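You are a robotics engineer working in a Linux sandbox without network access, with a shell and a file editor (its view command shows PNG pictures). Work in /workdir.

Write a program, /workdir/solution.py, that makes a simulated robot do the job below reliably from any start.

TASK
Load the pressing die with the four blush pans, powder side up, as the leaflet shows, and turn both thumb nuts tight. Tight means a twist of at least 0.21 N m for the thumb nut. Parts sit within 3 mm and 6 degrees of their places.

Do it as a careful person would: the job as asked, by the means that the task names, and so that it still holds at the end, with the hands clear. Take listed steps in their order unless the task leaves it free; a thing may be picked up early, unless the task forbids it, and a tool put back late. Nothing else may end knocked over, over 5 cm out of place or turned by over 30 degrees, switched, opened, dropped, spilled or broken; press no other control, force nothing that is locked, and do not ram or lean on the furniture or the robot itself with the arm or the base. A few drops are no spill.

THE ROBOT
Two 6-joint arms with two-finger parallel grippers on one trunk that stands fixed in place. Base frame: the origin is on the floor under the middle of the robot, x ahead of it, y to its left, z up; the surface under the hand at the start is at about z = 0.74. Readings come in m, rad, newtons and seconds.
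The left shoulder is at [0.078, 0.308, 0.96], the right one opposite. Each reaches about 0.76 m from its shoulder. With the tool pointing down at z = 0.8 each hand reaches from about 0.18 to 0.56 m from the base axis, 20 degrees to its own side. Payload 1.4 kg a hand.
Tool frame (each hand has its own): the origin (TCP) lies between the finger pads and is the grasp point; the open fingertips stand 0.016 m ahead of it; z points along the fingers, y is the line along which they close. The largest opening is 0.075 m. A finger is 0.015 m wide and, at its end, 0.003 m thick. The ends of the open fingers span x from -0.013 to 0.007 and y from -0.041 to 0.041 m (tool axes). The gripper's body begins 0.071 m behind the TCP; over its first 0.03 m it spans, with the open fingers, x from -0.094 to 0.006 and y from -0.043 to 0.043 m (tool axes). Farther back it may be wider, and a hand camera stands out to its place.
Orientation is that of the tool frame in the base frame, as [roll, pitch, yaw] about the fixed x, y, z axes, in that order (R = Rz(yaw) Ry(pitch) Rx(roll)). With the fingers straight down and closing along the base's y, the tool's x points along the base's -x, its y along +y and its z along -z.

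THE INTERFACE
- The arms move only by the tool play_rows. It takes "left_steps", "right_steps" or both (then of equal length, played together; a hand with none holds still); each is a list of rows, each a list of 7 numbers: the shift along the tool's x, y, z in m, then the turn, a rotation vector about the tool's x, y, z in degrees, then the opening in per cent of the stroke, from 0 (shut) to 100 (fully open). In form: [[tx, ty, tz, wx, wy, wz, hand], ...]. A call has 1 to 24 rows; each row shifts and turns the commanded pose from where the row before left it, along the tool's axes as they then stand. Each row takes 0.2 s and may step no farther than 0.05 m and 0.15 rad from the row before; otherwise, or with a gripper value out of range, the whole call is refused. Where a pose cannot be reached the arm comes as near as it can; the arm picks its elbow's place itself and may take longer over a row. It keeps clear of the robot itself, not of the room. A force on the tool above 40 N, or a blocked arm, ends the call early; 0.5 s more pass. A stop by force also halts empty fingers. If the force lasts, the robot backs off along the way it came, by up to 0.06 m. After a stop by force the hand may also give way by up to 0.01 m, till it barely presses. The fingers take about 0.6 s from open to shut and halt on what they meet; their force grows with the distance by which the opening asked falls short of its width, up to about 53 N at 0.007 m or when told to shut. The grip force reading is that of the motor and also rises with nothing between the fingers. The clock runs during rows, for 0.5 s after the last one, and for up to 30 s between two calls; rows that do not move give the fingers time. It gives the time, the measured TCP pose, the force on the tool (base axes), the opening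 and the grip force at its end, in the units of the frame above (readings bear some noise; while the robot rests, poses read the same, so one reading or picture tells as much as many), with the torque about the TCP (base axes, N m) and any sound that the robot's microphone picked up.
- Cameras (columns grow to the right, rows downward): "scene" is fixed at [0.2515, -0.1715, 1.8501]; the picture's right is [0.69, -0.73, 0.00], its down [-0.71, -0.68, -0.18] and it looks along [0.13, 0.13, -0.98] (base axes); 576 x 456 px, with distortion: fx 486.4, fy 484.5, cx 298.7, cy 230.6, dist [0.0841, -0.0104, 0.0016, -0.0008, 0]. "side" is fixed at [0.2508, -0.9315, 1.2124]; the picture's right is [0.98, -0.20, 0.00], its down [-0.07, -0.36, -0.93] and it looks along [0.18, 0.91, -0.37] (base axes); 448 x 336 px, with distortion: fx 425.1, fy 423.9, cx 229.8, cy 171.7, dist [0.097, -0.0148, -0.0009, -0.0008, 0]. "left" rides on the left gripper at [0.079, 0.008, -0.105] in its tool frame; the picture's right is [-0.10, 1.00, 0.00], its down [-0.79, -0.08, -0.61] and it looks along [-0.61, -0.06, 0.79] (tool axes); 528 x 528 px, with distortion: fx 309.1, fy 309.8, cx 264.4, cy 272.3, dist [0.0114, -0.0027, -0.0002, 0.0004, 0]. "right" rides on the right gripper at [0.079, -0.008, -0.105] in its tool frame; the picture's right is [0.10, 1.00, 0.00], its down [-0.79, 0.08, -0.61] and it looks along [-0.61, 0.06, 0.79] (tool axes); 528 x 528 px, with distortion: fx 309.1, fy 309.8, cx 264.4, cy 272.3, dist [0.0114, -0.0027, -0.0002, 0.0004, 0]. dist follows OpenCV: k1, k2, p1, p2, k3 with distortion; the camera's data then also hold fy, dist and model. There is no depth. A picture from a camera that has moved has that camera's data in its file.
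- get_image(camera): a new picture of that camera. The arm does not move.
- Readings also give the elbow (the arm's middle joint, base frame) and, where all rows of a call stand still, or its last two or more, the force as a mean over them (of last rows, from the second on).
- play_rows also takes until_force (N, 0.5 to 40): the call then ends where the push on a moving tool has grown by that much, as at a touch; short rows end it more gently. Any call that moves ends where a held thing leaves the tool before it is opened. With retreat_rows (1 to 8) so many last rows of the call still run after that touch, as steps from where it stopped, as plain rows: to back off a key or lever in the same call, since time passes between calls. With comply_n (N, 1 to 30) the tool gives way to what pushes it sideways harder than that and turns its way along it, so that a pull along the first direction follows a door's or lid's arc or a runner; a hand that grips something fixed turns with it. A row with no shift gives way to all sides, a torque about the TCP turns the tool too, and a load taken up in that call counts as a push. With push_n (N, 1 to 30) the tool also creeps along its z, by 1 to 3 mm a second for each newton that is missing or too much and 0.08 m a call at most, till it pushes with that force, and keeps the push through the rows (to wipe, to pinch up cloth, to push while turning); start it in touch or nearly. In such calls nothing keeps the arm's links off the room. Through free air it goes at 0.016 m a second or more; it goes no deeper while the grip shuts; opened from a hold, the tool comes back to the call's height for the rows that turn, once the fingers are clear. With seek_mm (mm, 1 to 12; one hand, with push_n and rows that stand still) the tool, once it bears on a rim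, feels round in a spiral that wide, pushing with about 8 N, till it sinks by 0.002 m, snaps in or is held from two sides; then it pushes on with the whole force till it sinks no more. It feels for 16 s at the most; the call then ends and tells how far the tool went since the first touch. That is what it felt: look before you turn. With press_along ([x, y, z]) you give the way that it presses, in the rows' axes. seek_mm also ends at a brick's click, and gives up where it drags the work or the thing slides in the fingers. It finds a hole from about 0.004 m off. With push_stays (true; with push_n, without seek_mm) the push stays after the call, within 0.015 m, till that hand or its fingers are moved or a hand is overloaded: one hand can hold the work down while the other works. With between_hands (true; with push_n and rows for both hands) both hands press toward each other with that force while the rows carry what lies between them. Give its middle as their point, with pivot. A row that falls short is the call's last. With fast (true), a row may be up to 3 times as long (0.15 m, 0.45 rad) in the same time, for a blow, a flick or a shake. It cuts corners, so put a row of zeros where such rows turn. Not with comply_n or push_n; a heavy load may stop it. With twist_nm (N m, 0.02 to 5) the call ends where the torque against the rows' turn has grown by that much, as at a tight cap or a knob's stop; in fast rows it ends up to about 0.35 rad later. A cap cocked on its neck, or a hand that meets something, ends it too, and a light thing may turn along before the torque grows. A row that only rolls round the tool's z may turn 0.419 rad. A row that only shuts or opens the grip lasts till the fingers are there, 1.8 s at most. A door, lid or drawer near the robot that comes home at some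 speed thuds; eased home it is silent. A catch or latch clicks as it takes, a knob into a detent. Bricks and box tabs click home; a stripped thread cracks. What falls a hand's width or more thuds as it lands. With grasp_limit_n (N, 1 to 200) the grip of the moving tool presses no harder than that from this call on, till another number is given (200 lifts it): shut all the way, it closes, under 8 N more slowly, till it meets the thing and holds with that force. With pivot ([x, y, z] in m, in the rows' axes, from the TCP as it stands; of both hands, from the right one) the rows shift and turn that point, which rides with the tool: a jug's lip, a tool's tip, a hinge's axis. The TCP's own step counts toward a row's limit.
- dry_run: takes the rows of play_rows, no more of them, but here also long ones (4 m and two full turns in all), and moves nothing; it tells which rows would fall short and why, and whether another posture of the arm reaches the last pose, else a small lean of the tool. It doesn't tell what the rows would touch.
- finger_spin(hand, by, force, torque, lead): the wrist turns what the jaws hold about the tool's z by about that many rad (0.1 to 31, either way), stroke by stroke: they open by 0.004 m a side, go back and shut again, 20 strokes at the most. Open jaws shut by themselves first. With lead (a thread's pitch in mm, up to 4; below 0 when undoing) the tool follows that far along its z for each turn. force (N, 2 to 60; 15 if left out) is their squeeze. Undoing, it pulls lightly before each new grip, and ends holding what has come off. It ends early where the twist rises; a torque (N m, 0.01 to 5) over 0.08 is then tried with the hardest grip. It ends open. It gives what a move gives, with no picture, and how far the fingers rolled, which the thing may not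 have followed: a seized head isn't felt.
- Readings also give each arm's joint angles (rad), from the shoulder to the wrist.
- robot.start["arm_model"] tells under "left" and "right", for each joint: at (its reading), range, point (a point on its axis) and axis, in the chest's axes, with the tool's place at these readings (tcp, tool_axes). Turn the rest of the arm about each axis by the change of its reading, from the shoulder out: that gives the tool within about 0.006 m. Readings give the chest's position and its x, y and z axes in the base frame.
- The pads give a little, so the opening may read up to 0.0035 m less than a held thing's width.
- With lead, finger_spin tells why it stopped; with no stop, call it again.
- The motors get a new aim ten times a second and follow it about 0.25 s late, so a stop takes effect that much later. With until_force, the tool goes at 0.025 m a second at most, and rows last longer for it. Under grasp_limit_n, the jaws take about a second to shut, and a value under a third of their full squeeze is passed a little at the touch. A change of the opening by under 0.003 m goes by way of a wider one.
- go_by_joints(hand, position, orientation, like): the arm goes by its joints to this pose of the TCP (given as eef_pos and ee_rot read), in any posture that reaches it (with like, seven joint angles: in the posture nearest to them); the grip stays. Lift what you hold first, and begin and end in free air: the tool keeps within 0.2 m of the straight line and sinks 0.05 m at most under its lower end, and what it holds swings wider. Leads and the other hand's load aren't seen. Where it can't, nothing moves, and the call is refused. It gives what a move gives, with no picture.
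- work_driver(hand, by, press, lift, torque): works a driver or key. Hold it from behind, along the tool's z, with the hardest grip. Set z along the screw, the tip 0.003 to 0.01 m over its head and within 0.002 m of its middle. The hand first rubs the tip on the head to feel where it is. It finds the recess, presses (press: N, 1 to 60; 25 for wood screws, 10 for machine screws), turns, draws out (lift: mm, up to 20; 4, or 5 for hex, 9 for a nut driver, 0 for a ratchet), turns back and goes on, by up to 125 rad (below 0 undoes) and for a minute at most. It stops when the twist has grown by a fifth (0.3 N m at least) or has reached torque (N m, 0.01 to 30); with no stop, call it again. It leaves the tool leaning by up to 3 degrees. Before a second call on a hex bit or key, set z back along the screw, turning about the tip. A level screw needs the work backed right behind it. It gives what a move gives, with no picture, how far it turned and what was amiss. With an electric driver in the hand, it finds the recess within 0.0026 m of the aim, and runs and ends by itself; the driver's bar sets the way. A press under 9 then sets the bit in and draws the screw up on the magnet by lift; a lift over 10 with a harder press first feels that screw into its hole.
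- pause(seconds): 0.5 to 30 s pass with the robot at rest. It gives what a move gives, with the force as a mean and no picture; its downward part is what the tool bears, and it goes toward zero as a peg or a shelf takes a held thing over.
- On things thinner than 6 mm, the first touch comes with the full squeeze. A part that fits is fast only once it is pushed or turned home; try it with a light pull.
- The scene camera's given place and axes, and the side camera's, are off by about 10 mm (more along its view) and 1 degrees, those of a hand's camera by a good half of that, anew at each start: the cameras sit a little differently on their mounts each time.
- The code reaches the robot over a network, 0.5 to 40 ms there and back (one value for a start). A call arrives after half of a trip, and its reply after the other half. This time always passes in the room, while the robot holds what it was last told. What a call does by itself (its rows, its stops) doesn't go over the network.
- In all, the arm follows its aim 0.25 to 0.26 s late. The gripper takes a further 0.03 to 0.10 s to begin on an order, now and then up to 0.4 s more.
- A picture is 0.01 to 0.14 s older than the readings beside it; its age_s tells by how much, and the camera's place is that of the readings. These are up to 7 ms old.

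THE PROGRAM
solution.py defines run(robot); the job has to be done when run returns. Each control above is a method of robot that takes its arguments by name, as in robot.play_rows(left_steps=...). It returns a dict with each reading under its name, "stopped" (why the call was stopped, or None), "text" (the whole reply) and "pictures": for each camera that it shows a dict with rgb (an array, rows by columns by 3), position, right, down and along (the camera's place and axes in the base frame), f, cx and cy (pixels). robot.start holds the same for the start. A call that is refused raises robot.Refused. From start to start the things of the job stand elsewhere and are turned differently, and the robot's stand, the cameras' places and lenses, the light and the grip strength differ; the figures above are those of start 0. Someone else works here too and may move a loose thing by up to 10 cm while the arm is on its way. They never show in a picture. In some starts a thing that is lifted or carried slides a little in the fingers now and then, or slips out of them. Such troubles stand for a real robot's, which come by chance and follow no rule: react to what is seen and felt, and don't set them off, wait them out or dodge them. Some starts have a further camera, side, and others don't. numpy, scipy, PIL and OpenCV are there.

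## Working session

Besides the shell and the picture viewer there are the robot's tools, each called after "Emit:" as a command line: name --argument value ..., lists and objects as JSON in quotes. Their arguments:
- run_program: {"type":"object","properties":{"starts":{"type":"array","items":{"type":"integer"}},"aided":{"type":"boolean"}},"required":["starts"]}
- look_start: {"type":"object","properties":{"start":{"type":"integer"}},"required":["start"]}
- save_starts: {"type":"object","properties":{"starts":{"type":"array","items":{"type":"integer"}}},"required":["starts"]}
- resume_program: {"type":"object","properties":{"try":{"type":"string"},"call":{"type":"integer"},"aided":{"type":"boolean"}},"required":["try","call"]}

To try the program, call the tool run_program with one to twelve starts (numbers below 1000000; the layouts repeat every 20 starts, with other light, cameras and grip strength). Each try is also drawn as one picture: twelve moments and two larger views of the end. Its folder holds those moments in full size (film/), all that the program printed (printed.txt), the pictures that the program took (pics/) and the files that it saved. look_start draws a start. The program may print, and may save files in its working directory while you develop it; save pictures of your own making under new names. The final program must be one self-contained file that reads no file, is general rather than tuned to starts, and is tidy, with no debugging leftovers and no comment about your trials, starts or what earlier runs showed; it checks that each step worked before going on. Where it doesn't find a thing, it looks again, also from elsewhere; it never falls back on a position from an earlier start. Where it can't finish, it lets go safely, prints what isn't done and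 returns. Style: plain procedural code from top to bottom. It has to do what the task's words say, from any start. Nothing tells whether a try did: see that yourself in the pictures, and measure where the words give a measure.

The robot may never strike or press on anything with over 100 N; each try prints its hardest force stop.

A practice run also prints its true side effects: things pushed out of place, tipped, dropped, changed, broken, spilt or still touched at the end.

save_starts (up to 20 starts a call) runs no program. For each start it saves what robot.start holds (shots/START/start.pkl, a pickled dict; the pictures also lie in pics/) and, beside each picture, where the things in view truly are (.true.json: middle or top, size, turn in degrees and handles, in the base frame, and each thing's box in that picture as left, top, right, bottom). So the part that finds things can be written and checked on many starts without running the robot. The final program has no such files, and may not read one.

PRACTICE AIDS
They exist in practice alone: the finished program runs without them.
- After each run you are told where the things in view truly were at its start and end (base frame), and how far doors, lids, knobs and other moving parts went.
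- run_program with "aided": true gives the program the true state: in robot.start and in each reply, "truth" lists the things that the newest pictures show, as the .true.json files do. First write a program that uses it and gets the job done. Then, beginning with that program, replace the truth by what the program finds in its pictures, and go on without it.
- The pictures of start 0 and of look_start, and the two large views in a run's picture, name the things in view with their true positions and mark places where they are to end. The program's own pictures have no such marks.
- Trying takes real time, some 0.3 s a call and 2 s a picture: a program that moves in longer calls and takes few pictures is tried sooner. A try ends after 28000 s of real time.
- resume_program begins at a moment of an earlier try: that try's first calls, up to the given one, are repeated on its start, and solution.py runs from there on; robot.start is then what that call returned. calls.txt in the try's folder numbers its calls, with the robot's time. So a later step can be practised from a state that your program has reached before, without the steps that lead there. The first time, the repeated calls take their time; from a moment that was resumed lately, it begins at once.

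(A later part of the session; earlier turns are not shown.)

```bash
cd /workdir && cat src/00_kin.py src/10_cam.py src/20_shapes.py src/25_parts.py
```

```text
import functools
import itertools

import cv2
import numpy as np
from scipy.linalg import block_diag
from scipy.spatial import cKDTree
from scipy.spatial.transform import Rotation

HANDS = ("left", "right")
SIDE = {"left": 1.0, "right": -1.0}
UP = np.array([0.0, 0.0, 1.0])
DEG = np.pi / 180


# ---------------------------------------------------------------- poses

def unit(v):
    v = np.asarray(v, float)
    return v / max(np.linalg.norm(v), 1e-12)


def turn(w):
    """Rotation matrix of a rotation vector."""
    return cv2.Rodrigues(np.asarray(w, float))[0]


def turn_vector(R):
    return Rotation.from_matrix(R).as_rotvec()


def pose(p=(0, 0, 0), R=None):
    T = np.eye(4)
    T[:3, 3] = p
    if R is not None:
        T[:3, :3] = R
    return T


def inverse(T):
    return pose(-T[:3, :3].T @ T[:3, 3], T[:3, :3].T)


def apply(T, points):
    return np.asarray(points, float) @ T[:3, :3].T + T[:3, 3]


def shifted(T, d):
    return pose(T[:3, 3] + d, T[:3, :3])


def blend(A, B, s):
    w = turn_vector(B[:3, :3] @ A[:3, :3].T)
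    return pose(A[:3, 3] + s * (B[:3, 3] - A[:3, 3]), turn(s * w) @ A[:3, :3])


def apart(A, B):
    """Distance and angle between two poses."""
    return np.linalg.norm(A[:3, 3] - B[:3, 3]), np.linalg.norm(turn_vector(A[:3, :3].T @ B[:3, :3]))


def wrap(a):
    return (a + np.pi) % (2 * np.pi) - np.pi


def tool_axes(heading, lean, bank=0.0):
    """Fingers down, leaning toward the heading; with no bank they close along a level line."""
    return turn(UP * heading) @ turn([bank, 0, 0]) @ turn([0, -lean, 0]) @ np.diag([-1.0, 1.0, -1.0])


# ---------------------------------------------------------------- arm model

UPPER_ARM, FOREARM, WRIST_LINK, SHOULDER_OUT, ELBOW_ZERO = 0.264, 0.2522, 0.074, 0.02, 0.2402
WRIST_TO_TCP = np.array([0.044, 0.0, 0.1663])
JOINT_LOW = np.array([-2.58, -1.535, 0.035, -1.535, 0.035, -2.059])
JOINT_HIGH = np.array([3.01, 2.059, 3.054, 1.535, 3.106, 2.059])


def arm_root(hand):
    return np.array([0.06, 0.3 * SIDE[hand], 0.96])


def forward(hand, q):
    """Tool pose, and a point and the axis of each joint."""
    s = SIDE[hand]
    out = np.array([np.cos(q[0]), -s * np.sin(q[0]), 0.0])
    n = np.array([-out[1], out[0], 0.0])
    a, b, c = q[1], q[1] + q[2] - ELBOW_ZERO, q[1] + q[2] + q[3]
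    shoulder = arm_root(hand) + SHOULDER_OUT * out
    elbow = shoulder + UPPER_ARM * (np.sin(a) * out + np.cos(a) * UP)
    knuckle = elbow + FOREARM * (np.sin(b) * out + np.cos(b) * UP)
    d = np.sin(c) * out + np.cos(c) * UP
    e = np.sin(c) * UP - np.cos(c) * out
    wrist = knuckle + WRIST_LINK * d
    swing, roll = s * (q[4] - np.pi / 2), -s * q[5]
    z = np.cos(swing) * d + np.sin(swing) * n
    y = np.cos(swing) * n - np.sin(swing) * d
    R = np.column_stack([np.sin(roll) * y - np.cos(roll) * e, np.cos(roll) * y + np.sin(roll) * e, z])
    points = np.array([arm_root(hand), shoulder, elbow, knuckle, wrist, wrist])
    return pose(wrist + R @ WRIST_TO_TCP, R), points, np.array([-s * UP, n, n, n, s * e, -s * z])


def jacobian(hand, q):
    T, points, axes = forward(hand, q)
    return np.vstack([np.cross(axes, T[:3, 3] - points).T, axes.T])


def joints_for(hand, T):
    """Joint angles for a tool pose, and the length that the arm has to spare."""
    s = SIDE[hand]
    x, z = T[:3, 0], T[:3, 2]
    wrist = T[:3, 3] - T[:3, :3] @ WRIST_TO_TCP - arm_root(hand)
    azimuth = np.arctan2(wrist[1], wrist[0])
    out = np.array([np.cos(azimuth), np.sin(azimuth), 0.0])
    n = np.array([-out[1], out[0], 0.0])
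    c = np.pi - np.arctan2(z @ out, -z[2])
    d = np.sin(c) * out + np.cos(c) * UP
    e = np.sin(c) * UP - np.cos(c) * out
    r, h = wrist @ out - SHOULDER_OUT - WRIST_LINK * np.sin(c), wrist[2] - WRIST_LINK * np.cos(c)
    span = np.hypot(r, h)
    bend = np.arccos(np.clip((span ** 2 - UPPER_ARM ** 2 - FOREARM ** 2) / (2 * UPPER_ARM * FOREARM), -1, 1))
    a = np.arctan2(r, h) - np.arctan2(FOREARM * np.sin(bend), UPPER_ARM + FOREARM * np.cos(bend))
    swing = np.arcsin(np.clip(z @ n, -1, 1))
    y = np.cos(swing) * n - np.sin(swing) * d
    roll = np.arctan2(x @ y, -x @ e)
    q = [-s * azimuth, a, bend + ELBOW_ZERO, c - a - bend - ELBOW_ZERO, np.pi / 2 + s * swing, -s * roll]
    return np.array(q), UPPER_ARM + FOREARM - span


def reachable(hand, T, spare=0.006, margin=0.05):
    q, left_over = joints_for(hand, T)
    return left_over >= spare and bool(np.all(q > JOINT_LOW + margin) and np.all(q < JOINT_HIGH - margin))


# ---------------------------------------------------------------- cameras

def project(lens, points):
    """Pixels of points that are given in the camera's own axes."""
    f, fy, cx, cy, k1, k2, p1, p2, k3 = lens
    z = np.maximum(points[..., 2], 1e-4)
    x, y = np.clip(points[..., 0] / z, -1.5, 1.5), np.clip(points[..., 1] / z, -1.5, 1.5)
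    r2 = x * x + y * y
    gain = 1 + r2 * (k1 + r2 * (k2 + r2 * k3))
    return np.stack([cx + f * (x * gain + 2 * p1 * x * y + p2 * (r2 + 2 * x * x)),
                     cy + fy * (y * gain + 2 * p2 * x * y + p1 * (r2 + 2 * y * y))], -1)


def sight_lines(lens, pixels):
    """Directions of pixels in the camera's own axes."""
    K = np.array([[lens[0], 0, lens[2]], [0, lens[1], lens[3]], [0, 0, 1]])
    xy = cv2.undistortPoints(np.asarray(pixels, float).reshape(-1, 1, 2), K, np.array(lens[4:])).reshape(-1, 2)
    return np.column_stack([xy, np.ones(len(xy))])


def lens_of(picture):
    dist = list(picture.get("dist", [])) + [0.0] * 5
    return (picture["f"], picture.get("fy", picture["f"]), picture["cx"], picture["cy"], *dist[:5])


def stated_pose(picture):
    axes = np.column_stack([picture["right"], picture["down"], picture["along"]])
    return pose(picture["position"], Rotation.from_matrix(axes).as_matrix())


def sample(image, pixels):
    pixels = np.asarray(pixels, np.float32)
    if pixels.ndim == 2:
        return sample(image, pixels[None])[0]
    return cv2.remap(image, pixels[..., 0], pixels[..., 1], cv2.INTER_LINEAR, borderMode=cv2.BORDER_REPLICATE)


# ---------------------------------------------------------------- shapes

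def slab(half, z, corner=0.001, at=(0.0, 0.0), holes=(), rims=(1.0, 1.0), gap=0.003):
    """A plate with round corners and holes, with sample points along its lower and upper rim."""
    inner = np.array(half) - corner
    points, normals, lengths = [], [], []
    for k in range(4):
        out, across = np.round([np.cos(k * np.pi / 2), np.sin(k * np.pi / 2)]), np.round([-np.sin(k * np.pi / 2), np.cos(k * np.pi / 2)])
        length = 2 * inner[1 - k % 2]
        count = int(round(length / gap))
        for i in range(count):
            points.append(out * half + across * length * ((i + 0.5) / count - 0.5))
            normals.append(out)
            lengths.append(length / count)
        count = 0 if corner < 0.0035 else 4 if corner < 0.009 else 12
        for a in (k + (np.arange(count) + 0.5) / max(count, 1)) * np.pi / 2:
            normals.append(np.array([np.cos(a), np.sin(a)]))
            points.append((out + across) * inner + corner * normals[-1])
            lengths.append(corner * np.pi / 2 / count)
    for x, y, r in holes:
        count = 20 if r < 0.008 else 40
        for a in np.arange(count) * 2 * np.pi / count:
            normals.append(-np.array([np.cos(a), np.sin(a)]))
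            points.append([x, y] - r * normals[-1])
            lengths.append(2 * np.pi * r / count)
    points, normals, lengths = np.array(points) + at, np.array(normals), np.array(lengths)[:, None]
    ones = np.ones_like(lengths)
    rim = [np.hstack([points, height * ones, normals[:, ::-1] * [-1, 1] * lengths, 0 * ones, weight * ones])
           for height, weight in zip(z, rims) if weight > 0]
    return {"half": np.array(half), "z": z, "corner": corner, "at": np.array(at), "holes": holes,
            "rim": np.vstack(rim) if rim else np.zeros((0, 7))}


def disc(radius, z, at=(0.0, 0.0), bore=0.0, rims=(1.0, 1.0)):
    return slab((radius, radius), z, radius, at, [(0.0, 0.0, bore)] if bore else [], rims)


def outside_flat(solid, xy, holes=True):
    """Distance from a solid's outline, below zero within it."""
    xy = xy - solid["at"]
    d = np.abs(xy) - (solid["half"] - solid["corner"])
    d = np.hypot(np.maximum(d[..., 0], 0), np.maximum(d[..., 1], 0)) + np.minimum(np.maximum(d[..., 0], d[..., 1]), 0) - solid["corner"]
    for x, y, r in solid["holes"] if holes else ():
        d = np.maximum(d, r - np.hypot(xy[..., 0] - x, xy[..., 1] - y))
    return d


def outside(solid, points):
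    flat = outside_flat(solid, points[..., :2])
    tall = np.maximum(solid["z"][0] - points[..., 2], points[..., 2] - solid["z"][1])
    return np.hypot(np.maximum(flat, 0), np.maximum(tall, 0)) + np.minimum(np.maximum(flat, tall), 0)


def hidden_by(solid, points, eye, grow):
    """Which points a solid, grown by so much, hides from the eye."""
    low = np.append(solid["at"] - solid["half"], solid["z"][0]) - grow
    high = np.append(solid["at"] + solid["half"], solid["z"][1]) + grow
    hidden = np.zeros(len(points), bool)
    if high[2] <= low[2]:
        return hidden
    ray = eye - points + 1e-12
    a, b = (low - points) / ray, (high - points) / ray
    enter, leave = np.maximum(np.minimum(a, b).max(1), 0), np.minimum(np.maximum(a, b).min(1), 1)
    hit = np.flatnonzero(enter < leave)
    if len(hit):
        s = enter[hit, None] + (leave - enter)[hit, None] * np.linspace(0, 1, 14)
        hidden[hit] = (outside_flat(solid, points[hit, None, :2] + s[..., None] * ray[hit, None, :2]) < grow).any(1)
    return hidden


def edges_of(shape, eye):
    """Edge samples of a shape that the eye sees: point, tangent (as long as the sample) and weight."""
    rows = [solid["rim"] for solid in shape]
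    for solid in shape:
        (z0, z1), r = solid["z"], solid["corner"]
        count = int((z1 - z0) / 0.002)
        for signs in ((1, 1), (1, -1), (-1, 1), (-1, -1)) if count and r else ():
            middle = solid["at"] + (solid["half"] - r) * signs
            away = eye[:2] - middle
            if np.hypot(*away) < 1.5 * r:
                continue
            for a in np.arctan2(away[1], away[0]) + np.array([1, -1]) * np.arccos(r / np.hypot(*away)):
                normal = np.array([np.cos(a), np.sin(a)])
                if np.all(normal * signs >= 0):
                    upright = np.tile([*(middle + r * normal), 0, 0, 0, (z1 - z0) / count, 1], (count, 1))
                    upright[:, 2] = z0 + (z1 - z0) * (np.arange(count) + 0.5) / count
                    rows.append(upright)
    rows = np.vstack(rows)
    seen = np.ones(len(rows), bool)
    for solid in shape:
        seen &= ~hidden_by(solid, rows[:, :3], eye, -0.00012)
    return rows, seen

# ---------------------------------------------------------------- the parts and the gripper

TABLE, BOARD_TOP = 0.74, 0.752
PLATFORM, POST_TOP = 0.022, 0.0897
POSTS = (-0.098, 0.098)
POCKETS = (-0.063, -0.021, 0.021, 0.063)
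PLATES = ("nest plate", "guide plate", "pressure bar")
SMALL_PARTS = {"blush pan": 4, "brass punch": 4, "thumb nut": 2, "thrust collar": 2}


def plate(half_width, half_height, post_hole, pocket):
    holes = [(0.0, y, post_hole) for y in POSTS] + [(0.0, y, pocket) for y in POCKETS if pocket]
    return [slab((half_width, 0.112), (-half_height, half_height), 0.003, holes=holes)]


# The wooden rails of the board, on which the plates are laid out.
RAILS = ([slab((0.018, 0.004), (0.0, 0.008), 0.0, (0.1, y), rims=(0, 0)) for y in (-0.06, 0.06)]
         + [slab((0.004, 0.022), (0.0, 0.008), 0.0, (x, y), rims=(0, 0)) for x in (-0.042, 0.042) for y in (0.178, 0.262)])
SHAPES = {
    "board": [slab((0.144, 0.309), (-0.012, 0.0), 0.0085, rims=(0, 1), gap=0.006),
              slab((0.0066, 0.0353), (0.0, 0.0002), 0.0001, (-0.132, 0.26), rims=(0, 1))] + RAILS,
    "die": [slab((0.045, 0.12), (0.001, 0.014), 0.003, rims=(0.4, 0.7)),
            slab((0.023, 0.1118), (0.014, PLATFORM), 0.002, rims=(0.4, 0.7)),
            slab((0.0061, 0.0401), (0.014, 0.0142), 0.0001, (-0.0345, 0.0), rims=(0, 1))]
    + [disc(0.004, (PLATFORM, 0.067), (0.0, y), rims=(0, 0)) for y in POSTS]
    + [disc(0.00385, (0.067, POST_TOP), (0.0, y), rims=(0, 1)) for y in POSTS],
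    "nest plate": plate(0.025, 0.003, 0.00436, 0.0163),
    "guide plate": plate(0.025, 0.007, 0.00443, 0.01725),
    "pressure bar": plate(0.015, 0.006, 0.0043, 0),
    "blush pan": [disc(0.016, (-0.0048, 0.0048), rims=(0.5, 0)), disc(0.0154, (-0.005, 0.005), rims=(0, 1))],
    "brass punch": [disc(0.0165, (-0.01, 0.013)), disc(0.0148, (-0.013, -0.01), rims=(1, 0))],
    "thrust collar": [disc(0.01, (-0.005, 0.005), bore=0.0044)],
    "thumb nut": [disc(0.0147, (-0.0045, 0.0085), bore=0.004), disc(0.008, (-0.0085, -0.0045), bore=0.004, rims=(1, 0))],
    "tray": [slab((0.09, 0.095), (-0.0175, 0.0175), 0.012)],
}

# Sections of a finger: tool z, the x of its back and front edge, and its thickness.
FINGER = np.array([[16.6, -6, 5.1, 3.0], [5, -16.5, 5.2, 5.0], [-11, -31, 5.3, 7.8], [-30, -52, 5.4, 15.7],
                   [-47, -80, 5.5, 21.5], [-63, -94, 6, 23]]) / 1000
# Lines of a finger that stand out in the hand's camera: x, y from the pad, z.
FINGER_LINES = [np.array(line) / 1000 for line in (
    [[5.11, 3.2, 15], [5.17, 4.95, 5], [5.24, 6.7, -5], [5.27, 7.8, -11], [5.33, 11.5, -20], [5.39, 15.65, -30], [5.47, 20.6, -42]],
    [[-8.16, 0.25, 14], [-15.53, 0.18, 6], [-24.45, 0.59, -4], [-34.59, 1.34, -15], [-45.42, 2.07, -27]],
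    [[5.11, 0.9, 16.63], [5.11, 1.9, 16.63]])]
STROKE = 0.0755


def corners(xs, ys, zs):
    return np.array([[x, y, z] for z in zs for y in ys for x in xs])


def finger_blocks(gap):
    """The fingers as convex blocks of eight corners, in the tool's axes."""
    return [np.vstack([corners((back, front), (side * gap / 2, side * (gap / 2 + thick)), [z]) for z, back, front, thick in pair])
            for side in (1, -1) for pair in zip(FINGER, FINGER[1:])]


def housing_blocks(gap):
    wide = max(0.043, gap / 2 + 0.025)
    camera = corners(*[(-0.012, 0.012), (-0.021, 0.021), (-0.012, 0.012)]) @ turn([0, 0.66, 0]) + [0.0876, 0, -0.116]
    return [corners((-0.095, 0.008), (-wide, wide), (-0.085, -0.058)), corners((-0.075, -0.013), (-0.031, 0.031), (-0.2, -0.085)),
            corners((-0.013, 0.08), (-0.013, 0.013), (-0.125, -0.115)), camera]


def skin(block, spacing):
    """Points on the faces of a block."""
    cube = block.reshape(2, 2, 2, 3)
    steps = [np.linspace(0, 1, 2 + int(np.linalg.norm(np.diff(cube, axis=k), axis=-1).max() / spacing)) for k in range(3)]
    points = np.einsum("ai,bj,ck,ijkd->abcd", *[np.column_stack([1 - s, s]) for s in steps], cube)
    on_face = np.ones(points.shape[:3], bool)
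    on_face[1:-1, 1:-1, 1:-1] = False
    return points[on_face]


def finger_edges(gap):
    rows = []
    for side in (1, -1):
        for line in FINGER_LINES:
            line = (line + [0, gap / 2, 0]) * [1, side, 1]
            for a, b in zip(line, line[1:]):
                count = 2 + int(np.linalg.norm(b - a) / 0.002)
                rows += [[*(a + (b - a) * (i + 0.5) / count), *((b - a) / count), 1.0] for i in range(count)]
    return np.array(rows)


def extent(kind):
    """Half the size of a part along its own axes, and the middle of that box."""
    low = np.min([[*(solid["at"] - solid["half"]), solid["z"][0]] for solid in SHAPES[kind]], 0)
    high = np.max([[*(solid["at"] + solid["half"]), solid["z"][1]] for solid in SHAPES[kind]], 0)
    return (high - low) / 2, (high + low) / 2


def surface(kind):
    """Points on a part's outside."""
    points = []
    for solid in SHAPES[kind]:
        outline = slab(solid["half"], solid["z"], solid["corner"], rims=(1, 0), gap=0.006)["rim"][:, :2]
        outline = outline[::2] if kind in SMALL_PARTS else outline
        (z0, z1), rings = solid["z"], []
        rings += [(1.0, z) for z in np.linspace(z0, z1, 2 + int((z1 - z0) / 0.004))]
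        rings += [(scale, z) for z in (z0, z1) for scale in (0.25, 0.5, 0.75)]
        points += [np.column_stack([scale * outline + solid["at"], np.full(len(outline), z)]) for scale, z in rings]
    return np.vstack(points)


HALF = {kind: extent(kind)[0] for kind in SHAPES}
SURFACE = {kind: surface(kind) for kind in SHAPES}
# A small slide of a part, along and about its own axes.
SLIDE = {kind: np.array([0.001] * 3 + ([0.03, 0.03, 0.0] if kind in SMALL_PARTS else [0.015, 0.04, 0.015])) for kind in SHAPES}
```

```bash
cd /workdir && cat src/30_belief.py src/40_edges.py
```

```text
# ---------------------------------------------------------------- where things are
# One Kalman filter holds the errors of both arms, the mounts of the cameras and the pose of every part.
# A body is a dict; its pose "T" is given in its parent (a hand, the die), or in the base frame.

EYE = {"left": ([0.0793, 0.008, -0.1048], [-0.4962, -0.5479, 1.6013]), "right": ([0.0793, -0.008, -0.1048], [-0.5331, -0.4841, 1.4153])}
LINK_MASSES = np.array([1.2, 0.85, 0.46, 0.36, 0.7])
LEAST_SPARE = 0.0012
# An arm's errors: joint offsets, joint give per N m, shift and turn of its root, and a slow drift of the tool.
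ARM_ERRORS = np.array([0] * 6 + [0, 0.6, 1.2, 4.5, 15, 15] + [0, 0, 0, 0, -17, 0] + [0] * 6) / 1000
ARM_SPREAD = np.array([15, 15, 15, 65, 20, 45] + [0.01, 0.5, 0.8, 3, 8, 8] + [20, 5, 5, 7, 8, 7] + [0.8] * 3 + [2.5] * 3) / 1000


def twisted(t):
    return pose(t[:3], turn(t[3:]))


def twist_of(T):
    return np.concatenate([T[:3, 3], turn_vector(T[:3, :3])])


def adjoint(T):
    A = np.zeros((6, 6))
    A[:3, :3] = A[3:, 3:] = T[:3, :3]
    A[:3, 3:] = np.cross(T[:3, 3], T[:3, :3].T).T
    return A


def gravity_torques(hand, q):
    T, points, axes = forward(hand, q)
    middles = np.vstack([(points[1:4] + points[2:5]) / 2, points[4], apply(T, [-0.04, 0, -0.1])])
    carried = (np.arange(1, 6) >= np.arange(6)[:, None]) * LINK_MASSES
    lever = carried @ middles - carried.sum(1)[:, None] * points
    return 9.81 * (lever[:, 0] * axes[:, 1] - lever[:, 1] * axes[:, 0])


def root_error(arm):
    root = pose(arm_root(arm["hand"]))
    return root @ twisted(arm["errors"][12:18]) @ inverse(root)


def stretch(arm, points):
    """The line from shoulder to knuckle: its direction, the length it has to spare, and a measure of its error.

    The arm falls short along this line by that measure over the spare length."""
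    line = points[3] - points[1]
    error = (apply(root_error(arm), points[3]) - points[3]) @ unit(line)
    return unit(line), UPPER_ARM + FOREARM - np.linalg.norm(line) + LEAST_SPARE, error * (error + 2 * LEAST_SPARE) / 4


def true_links(arm, q):
    """True tool pose, joint points and joint axes at these joint readings."""
    e, B = arm["errors"], root_error(arm)
    T, points, axes = forward(arm["hand"], q + e[:6] + e[6:12] * gravity_torques(arm["hand"], q))
    way, spare, error = stretch(arm, points)
    return B @ shifted(T, -way * error / spare) @ twisted(e[18:]), apply(B, points), axes @ B[:3, :3].T


def readings_for(arm, T):
    """Joint readings that truly put the tool at T, and how far within the arm's range they lie (m; below zero, out of it)."""
    hand, e = arm["hand"], arm["errors"]
    T = inverse(root_error(arm)) @ T @ inverse(twisted(e[18:]))
    q, spare = joints_for(hand, T)
    way, _, error = stretch(arm, forward(hand, q)[1])
    spare, least = spare + LEAST_SPARE, 2 * np.sqrt(max(error, 0))
    kept = max((max(spare, least) + np.sqrt(max(spare, least) ** 2 - 4 * error + 1e-12)) / 2, 2 * LEAST_SPARE)
    q = joints_for(hand, shifted(T, (spare - kept) * way))[0] - e[:6]
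    q = q - e[6:12] * gravity_torques(hand, q)
    return q, min(spare - max(least, 0.002) - 0.005, 0.2 * (np.minimum(q - JOINT_LOW, JOINT_HIGH - q).min() - 0.04))


def place(body):
    return body["T"] if body["parent"] is None else place(body["parent"]) @ body["T"]


def add_body(world, kind, T, spread, parent=None):
    n = len(world["P"])
    body = {"kind": kind, "T": T, "parent": parent, "slot": slice(n, n + len(spread)), "known": False, "lead": 0.0,
            "times put down": 0, "times given up": 0}
    world["P"] = block_diag(world["P"], np.diag(np.square(spread)))
    world["bodies"].append(body)
    return body


def new_world(robot):
    start = robot.start
    world = {"robot": robot, "P": np.zeros((0, 0)), "bodies": [], "cameras": {}, "grey": {}, "random": np.random.default_rng(0),
             "failed grasps": [], "working": None}
    for hand in HANDS:
        arm = world[hand] = add_body(world, "arm", None, ARM_SPREAD)
        arm.update(hand=hand, errors=ARM_ERRORS.copy(), q=joints_for(hand, read_pose(start, hand))[0], aim=read_pose(start, hand),
                   opening=100.0, load=None)
        world["cameras"][hand] = add_body(world, "camera", pose(EYE[hand][0], turn(EYE[hand][1])), [0.005, 0.005, 0.009] + [0.025] * 3, arm)
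    world["cameras"]["scene"] = add_body(world, "camera", stated_pose(start["pictures"]["scene"]), [0.012, 0.012, 0.025] + [0.018] * 3)
    take_readings(world, start)
    for hand in HANDS:
        G = (adjoint(inverse(world[hand]["T"])) @ sensitivity(world, world[hand]))[:3]
        absorb(world, G, np.zeros((3, 3)), np.diag(1 / np.square([0.003, 0.006, 0.003])), np.zeros(3))
    kinds = ["board", "die", *PLATES, "tray"] + [kind for kind, count in SMALL_PARTS.items() for _ in range(count)]
    world["things"] = [add_body(world, kind, pose(), [1.0] * 6) for kind in kinds]
    world.update({thing["kind"]: thing for thing in world["things"] if thing["kind"] not in SMALL_PARTS})
    return world


def read_pose(reply, hand):
    return pose(reply[hand + "_eef_pos"], Rotation.from_euler("xyz", reply[hand + "_ee_rot"]).as_matrix())


def take_readings(world, reply):
    """Follow the arms; the farther one has moved, the less is known of its drift."""
    world["reply"], P = reply, world["P"]
    for hand in HANDS:
        arm = world[hand]
        q = joints_for(hand, read_pose(reply, hand))[0]
        kept = np.exp(-np.linalg.norm(q - arm["q"]) / 0.8)
        drift = slice(arm["slot"].stop - 6, arm["slot"].stop)
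        P[drift] *= kept
        P[:, drift] *= kept
        P[drift, drift] += (1 - kept ** 2) * np.diag(ARM_SPREAD[18:] ** 2)
        arm["errors"][18:] *= kept
        arm.update(q=q, read=read_pose(reply, hand), gap=reply[hand + "_finger_gap"], T=true_links(arm, q)[0],
                   force=np.array(reply.get(hand + "_mean force", reply[hand + "_wrist_force"])))


def sensitivity(world, body):
    """How the body moves in the base frame with each number of the filter."""
    J = np.zeros((6, len(world["P"]))) if body["parent"] is None else sensitivity(world, body["parent"])
    if body["kind"] == "arm":
        T, points, axes = true_links(body, body["q"])
        joints = np.vstack([np.cross(points, axes).T, axes.T])
        J[:, body["slot"]] = np.hstack([joints, joints * gravity_torques(body["hand"], body["q"]),
                                        adjoint(pose(arm_root(body["hand"]))), adjoint(T)])
    else:
        J[:, body["slot"]] = adjoint(place(body))
    return J


def relative_sensitivity(world, bodies, viewer):
    J = sensitivity(world, viewer)
    return np.vstack([adjoint(inverse(place(body))) @ (sensitivity(world, body) - J) for body in bodies])


def nudge(world, change):
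    for body in world["bodies"]:
        if body["kind"] == "arm":
            body["errors"] = body["errors"] + change[body["slot"]]
            body["T"] = true_links(body, body["q"])[0]
        else:
            body["T"] = body["T"] @ twisted(change[body["slot"]])


def absorb(world, G, floor, H, pull):
    """Kalman update with a measurement of G x that has the information H and a systematic error of covariance floor."""
    PG = world["P"] @ G.T
    gain = PG @ np.linalg.inv(np.eye(len(G)) + H @ (G @ PG + floor))
    nudge(world, gain @ pull)
    P = world["P"] - gain @ H @ PG.T
    world["P"] = (P + P.T) / 2


def set_body(world, body, T, spread, parent=None, seen_from=None):
    """Start a body afresh at T; when a camera has seen it there, it shares that camera's error."""
    body.update(T=T if parent is None else inverse(place(parent)) @ T, parent=parent, known=True)
    rows = np.zeros((6, len(world["P"])))
    if seen_from is not None:
        rows = adjoint(inverse(T)) @ (sensitivity(world, seen_from) - (0 if parent is None else sensitivity(world, parent)))
    replace_rows(world, body, rows)
    loosen(world, body, spread)


def replace_rows(world, body, rows):
    F = np.eye(len(world["P"]))
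    F[body["slot"]] = rows
    world["P"] = F @ world["P"] @ F.T


def attach(world, body, parent):
    """From now on the body moves with this parent (None: with nothing)."""
    T, J = place(body), sensitivity(world, body)
    body.update(T=T if parent is None else inverse(place(parent)) @ T, parent=parent)
    replace_rows(world, body, adjoint(inverse(T)) @ (J - (0 if parent is None else sensitivity(world, parent))))


def loosen(world, body, spread):
    """The body may have moved by about so much, along and about its own axes."""
    last = slice(body["slot"].stop - 6, body["slot"].stop)
    world["P"][last, last] += np.diag(np.square(spread))


def pin(world, body, T, spread, to=None):
    """Take in that the body lies at T, within so much along and about its own axes."""
    G = relative_sensitivity(world, [body], to or world["board"])
    H = np.diag(1 / np.square(spread))
    absorb(world, G, np.zeros((6, 6)), H, H @ twist_of(inverse(place(body)) @ T))


def lying_about(world, without=()):
    """The known things that no hand holds."""
    return [thing for thing in world["things"] if thing["known"] and not any(thing is other for other in without)
            and not any(thing is world[hand]["load"] for hand in HANDS)]


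def ground_height(world, xy, without=()):
    """Height of what lies level beneath these points, the posts aside."""
    z = np.full(xy.shape[:-1], TABLE)
    for thing in lying_about(world, without):
        T = place(thing)
        if thing["kind"] not in SMALL_PARTS and thing["kind"] != "tray":
            local = (xy - T[:2, 3]) @ T[:2, :2]
            if np.all(np.abs(local) < HALF[thing["kind"]][:2], axis=-1).any():
                for solid in SHAPES[thing["kind"]][:2]:
                    z = np.where(outside_flat(solid, local, False) < 0, np.maximum(z, T[2, 3] + solid["z"][1]), z)
    return z


def before_leaflet(world, points):
    """How far points lie before or beside the leaflet, which leans back behind the board."""
    x, y, z = np.moveaxis(apply(inverse(place(world["board"])), points), -1, 0)
    return np.maximum(0.163 + 0.35 * z - x, np.abs(y) - 0.2)


def at_rest(world, thing, T):
    """The pose lowered or raised till the thing rests on what is beneath it."""
    points = apply(T, SURFACE[thing["kind"]])
    return shifted(T, UP * np.max(ground_height(world, points[:, :2], [thing]) - points[:, 2]))


# ---------------------------------------------------------------- fitting the parts' edges to a picture

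def arm_blocks(arm, q, gap):
    """An arm as convex blocks in the base frame: fingers, housing, then links."""
    T, points, _ = true_links(arm, q)
    blocks = [apply(T, block) for block in finger_blocks(gap) + housing_blocks(gap)]
    for a, b in zip(points[1:4], points[2:5]):
        along = unit(b - a)
        across = unit(np.cross(points[3] - points[0], UP))
        frame = pose(a, np.column_stack([across, np.cross(along, across), along]))
        blocks.append(apply(frame, corners((-0.045, 0.045), (-0.042, 0.042), (-0.035, np.linalg.norm(b - a) + 0.035))))
    return blocks


def new_shot(world, name, picture):
    shot = {"name": name, "camera": world["cameras"][name], "rgb": np.asarray(picture["rgb"], np.float32), "lens": lens_of(picture)}
    mask_robot(world, shot)
    return shot


def mask_robot(world, shot):
    """Note for each pixel how near the robot itself is, where it shows."""
    to_camera = inverse(place(shot["camera"]))
    depth = np.full(shot["rgb"].shape[:2], 9.0, np.float32)
    patches = []
    for hand in HANDS:
        blocks = arm_blocks(world[hand], world[hand]["q"], world[hand]["gap"])
        for block in blocks[:-5] if hand == shot["name"] else blocks:
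            points = skin(apply(to_camera, block), 0.02)
            points = points[points[:, 2] > 0.01]
            if len(points) > 2:
                patches.append((points[:, 2].min(), cv2.convexHull(np.round(project(shot["lens"], points)).astype(np.int32))))
    for near, hull in sorted(patches, key=lambda patch: -patch[0]):
        cv2.fillConvexPoly(depth, hull, float(near))
    shot.update(robot=cv2.erode(depth, np.ones((7, 7))), maps={})


def unhidden(world, eye, points, without):
    """Which points of the base frame no thing hides from the eye."""
    starts = points + 0.003 * (eye - points) / np.linalg.norm(eye - points, axis=1)[:, None]
    seen = np.ones(len(points), bool)
    for other in world["things"]:
        if other["known"] and not any(other is body for body in without) and seen.any():
            back = inverse(place(other))
            for solid in SHAPES[other["kind"]]:
                if solid["z"][1] - solid["z"][0] > 0.001:
                    grow = -0.001 if other["kind"] == "board" else 0.0005
                    seen[seen] = ~hidden_by(solid, apply(back, starts[seen]), apply(back, eye), grow)
    return seen


def in_sight(world, shot, points, without=()):
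    """Which points of the base frame the picture shows."""
    C = place(shot["camera"])
    local = apply(inverse(C), points)
    pixels = project(shot["lens"], local).astype(int)
    seen = (local[:, 2] > 0.03) & (pixels > 3).all(1) & (pixels < np.array(shot["robot"].shape[::-1]) - 4).all(1)
    seen[seen] = shot["robot"][pixels[seen, 1], pixels[seen, 0]] > local[seen, 2] + 0.01
    seen[seen] = unhidden(world, C[:3, 3], points[seen], without)
    return seen


def own_edges(shot, kind, T):
    rows, seen = edges_of(SHAPES[kind], apply(inverse(T), place(shot["camera"])[:3, 3]))
    return rows[seen]


def visible_edges(world, shot, body, T):
    if body["kind"] == "arm":
        return finger_edges(body["gap"])
    rows = own_edges(shot, body["kind"], T)
    return rows[in_sight(world, shot, apply(T, rows[:, :3]), [body])]


def edge_pixels(lens, M, rows):
    """Pixel, direction, normal and length in the picture of each edge sample."""
    pixels = project(lens, apply(M, rows[:, :3]))
    along = 10 * (project(lens, apply(M, rows[:, :3] + 0.1 * rows[:, 3:6])) - pixels)
    length = np.linalg.norm(along, axis=1) + 1e-9
    along /= length[:, None]
    return pixels, along, along[:, ::-1] * [1, -1], length


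def pixel_rates(lens, M, points):
    """How the pixels of a body's points move with its twist."""
    local = apply(M, points)
    D = np.stack([project(lens, local + 1e-5 * axis) - project(lens, local) for axis in M[:3, :3].T], -1) / 1e-5
    return np.concatenate([D, np.cross(points[:, None], D)], -1)


def edges_across(rgb, pixels, along, normal, reach):
    """Offsets and strengths of the colour steps on each sample's normal."""
    steps = np.arange(-reach - 1.5, reach + 1.51, 0.5)
    line = pixels[:, None] + steps[None, :, None] * normal[:, None]
    colours = sum(sample(rgb, line + k * along[:, None]) for k in (-1.2, 0, 1.2)) / 3
    slope = np.linalg.norm(colours[:, 4:] - colours[:, :-4] + colours[:, 3:-1] - colours[:, 1:-3], axis=2) / 2
    before, here, after = slope[:, :-2], slope[:, 1:-1], slope[:, 2:]
    peak = (here > before) & (here >= after) & (here > 6) & (here > 0.25 * here.max(1, keepdims=True))
    return steps[3:-3] + peak * 0.25 * (before - after) / np.minimum(before - 2 * here + after, -1e-6), peak * here


def fit_edges(shot, items, prior, reaches):
    """Fit bodies, given as (edge rows, pose), to the picture.

    Gives their twists, the information and the pull for the filter, and the share of each outline that was found."""
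    to_camera, twists = inverse(place(shot["camera"])), np.zeros((len(items), 6))
    for reach in reaches:
        found = []
        for (rows, T), twist in zip(items, twists):
            M = to_camera @ T @ twisted(twist)
            pixels, along, normal, length = edge_pixels(shot["lens"], M, rows)
            offsets, strengths = edges_across(shot["rgb"], pixels, along, normal, reach)
            rates = np.einsum("mi,mij->mj", normal, pixel_rates(shot["lens"], M, rows[:, :3]))
            found.append((rates, offsets + (rates @ twist)[:, None], strengths, rows[:, 6] * np.minimum(length / 2, 2)))
        for slack in np.geomspace(reach / 2, max(reach / 6, 0.6), 5):
            blocks, pulls, shares = [], [], []
            for (rates, offsets, strengths, weights), twist in zip(found, twists):
                misses = offsets - (rates @ twist)[:, None]
                best = np.arange(len(rates)), np.argmax(np.sqrt(strengths) / (1 + (misses / slack / 2) ** 2), 1)
                clear = strengths[best] ** 2 / (strengths[best] ** 2 + 15 ** 2)
                w = weights * clear / (1 + (misses[best] / slack) ** 2) ** 2
                blocks.append(rates.T @ (rates * w[:, None]))
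                pulls.append(rates.T @ (w * offsets[best]))
                shares.append(np.average((np.abs(misses[best]) < 0.9) & (clear > 0), weights=weights))
            H, pull = block_diag(*blocks), np.concatenate(pulls)
            twists = (prior @ np.linalg.solve(np.eye(len(H)) + H @ prior, pull)).reshape(-1, 6)
    return twists, H, pull, np.array(shares)


def error_floor(shot, body):
    """The error that one picture of a body has, however many edges it shows."""
    to_eye = apply(inverse(place(body)), place(shot["camera"])[:3, 3])
    size = 0.03 if body["kind"] == "arm" else min(HALF[body["kind"]].max(), 0.08)
    across = (0.5 if body["kind"] == "board" else 0.15) * np.linalg.norm(to_eye) / shot["lens"][0]
    depth = max(across / size, 0.02 * (body["kind"] in SMALL_PARTS)) * to_eye
    return block_diag(across ** 2 * np.eye(3) + np.outer(depth, depth), (across / size) ** 2 * np.eye(3))


def misfit(world, shot, thing, T, spread):
    """By how many pixels a thing's outline lies off the pose T, and the share of it that was found."""
    rows = visible_edges(world, shot, thing, T)
    if len(rows) < 14:
        return 0.0, 0.0
    twists, _, _, shares = fit_edges(shot, [(rows, T)], np.diag(np.square(spread)), (5, 3, 2.5))
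    M = inverse(place(shot["camera"])) @ T
    view = unit(inverse(M)[:3, 3])
    twists[0, :3] -= np.clip(twists[0, :3] @ view, -0.004, 0.004) * view
    pixels, _, normal, _ = edge_pixels(shot["lens"], M, rows)
    moved = np.sum(normal * (project(shot["lens"], apply(M @ twisted(twists[0]), rows[:, :3])) - pixels), 1)
    return np.percentile(np.abs(moved), 90), shares[0]


def measure(world, shot, bodies, reaches=(4, 2.5), enough=0.5, overall=0.0):
    """Update the filter from those bodies whose outline is found to a large enough share, if that of all together is too."""
    items = [(visible_edges(world, shot, body, place(body)), place(body)) for body in bodies]
    for body in bodies:  #dbg
        body["match"] = None  #dbg
    keep = [k for k, (rows, _) in enumerate(items) if len(rows) >= 14]
    while keep:
        G = relative_sensitivity(world, [bodies[k] for k in keep], shot["camera"])
        floor = block_diag(*[error_floor(shot, bodies[k]) for k in keep])
        _, H, pull, shares = fit_edges(shot, [items[k] for k in keep], G @ world["P"] @ G.T + floor, reaches)
        for k, share in zip(keep, shares):  #dbg
            bodies[k]["match"] = share  #dbg
        if np.average(shares, weights=[len(items[k][0]) for k in keep]) < overall:
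            break
        if shares.min() >= enough:
            absorb(world, G, floor, H, pull)
            return True
        keep = [k for k, share in zip(keep, shares) if share >= enough]
    return False
```

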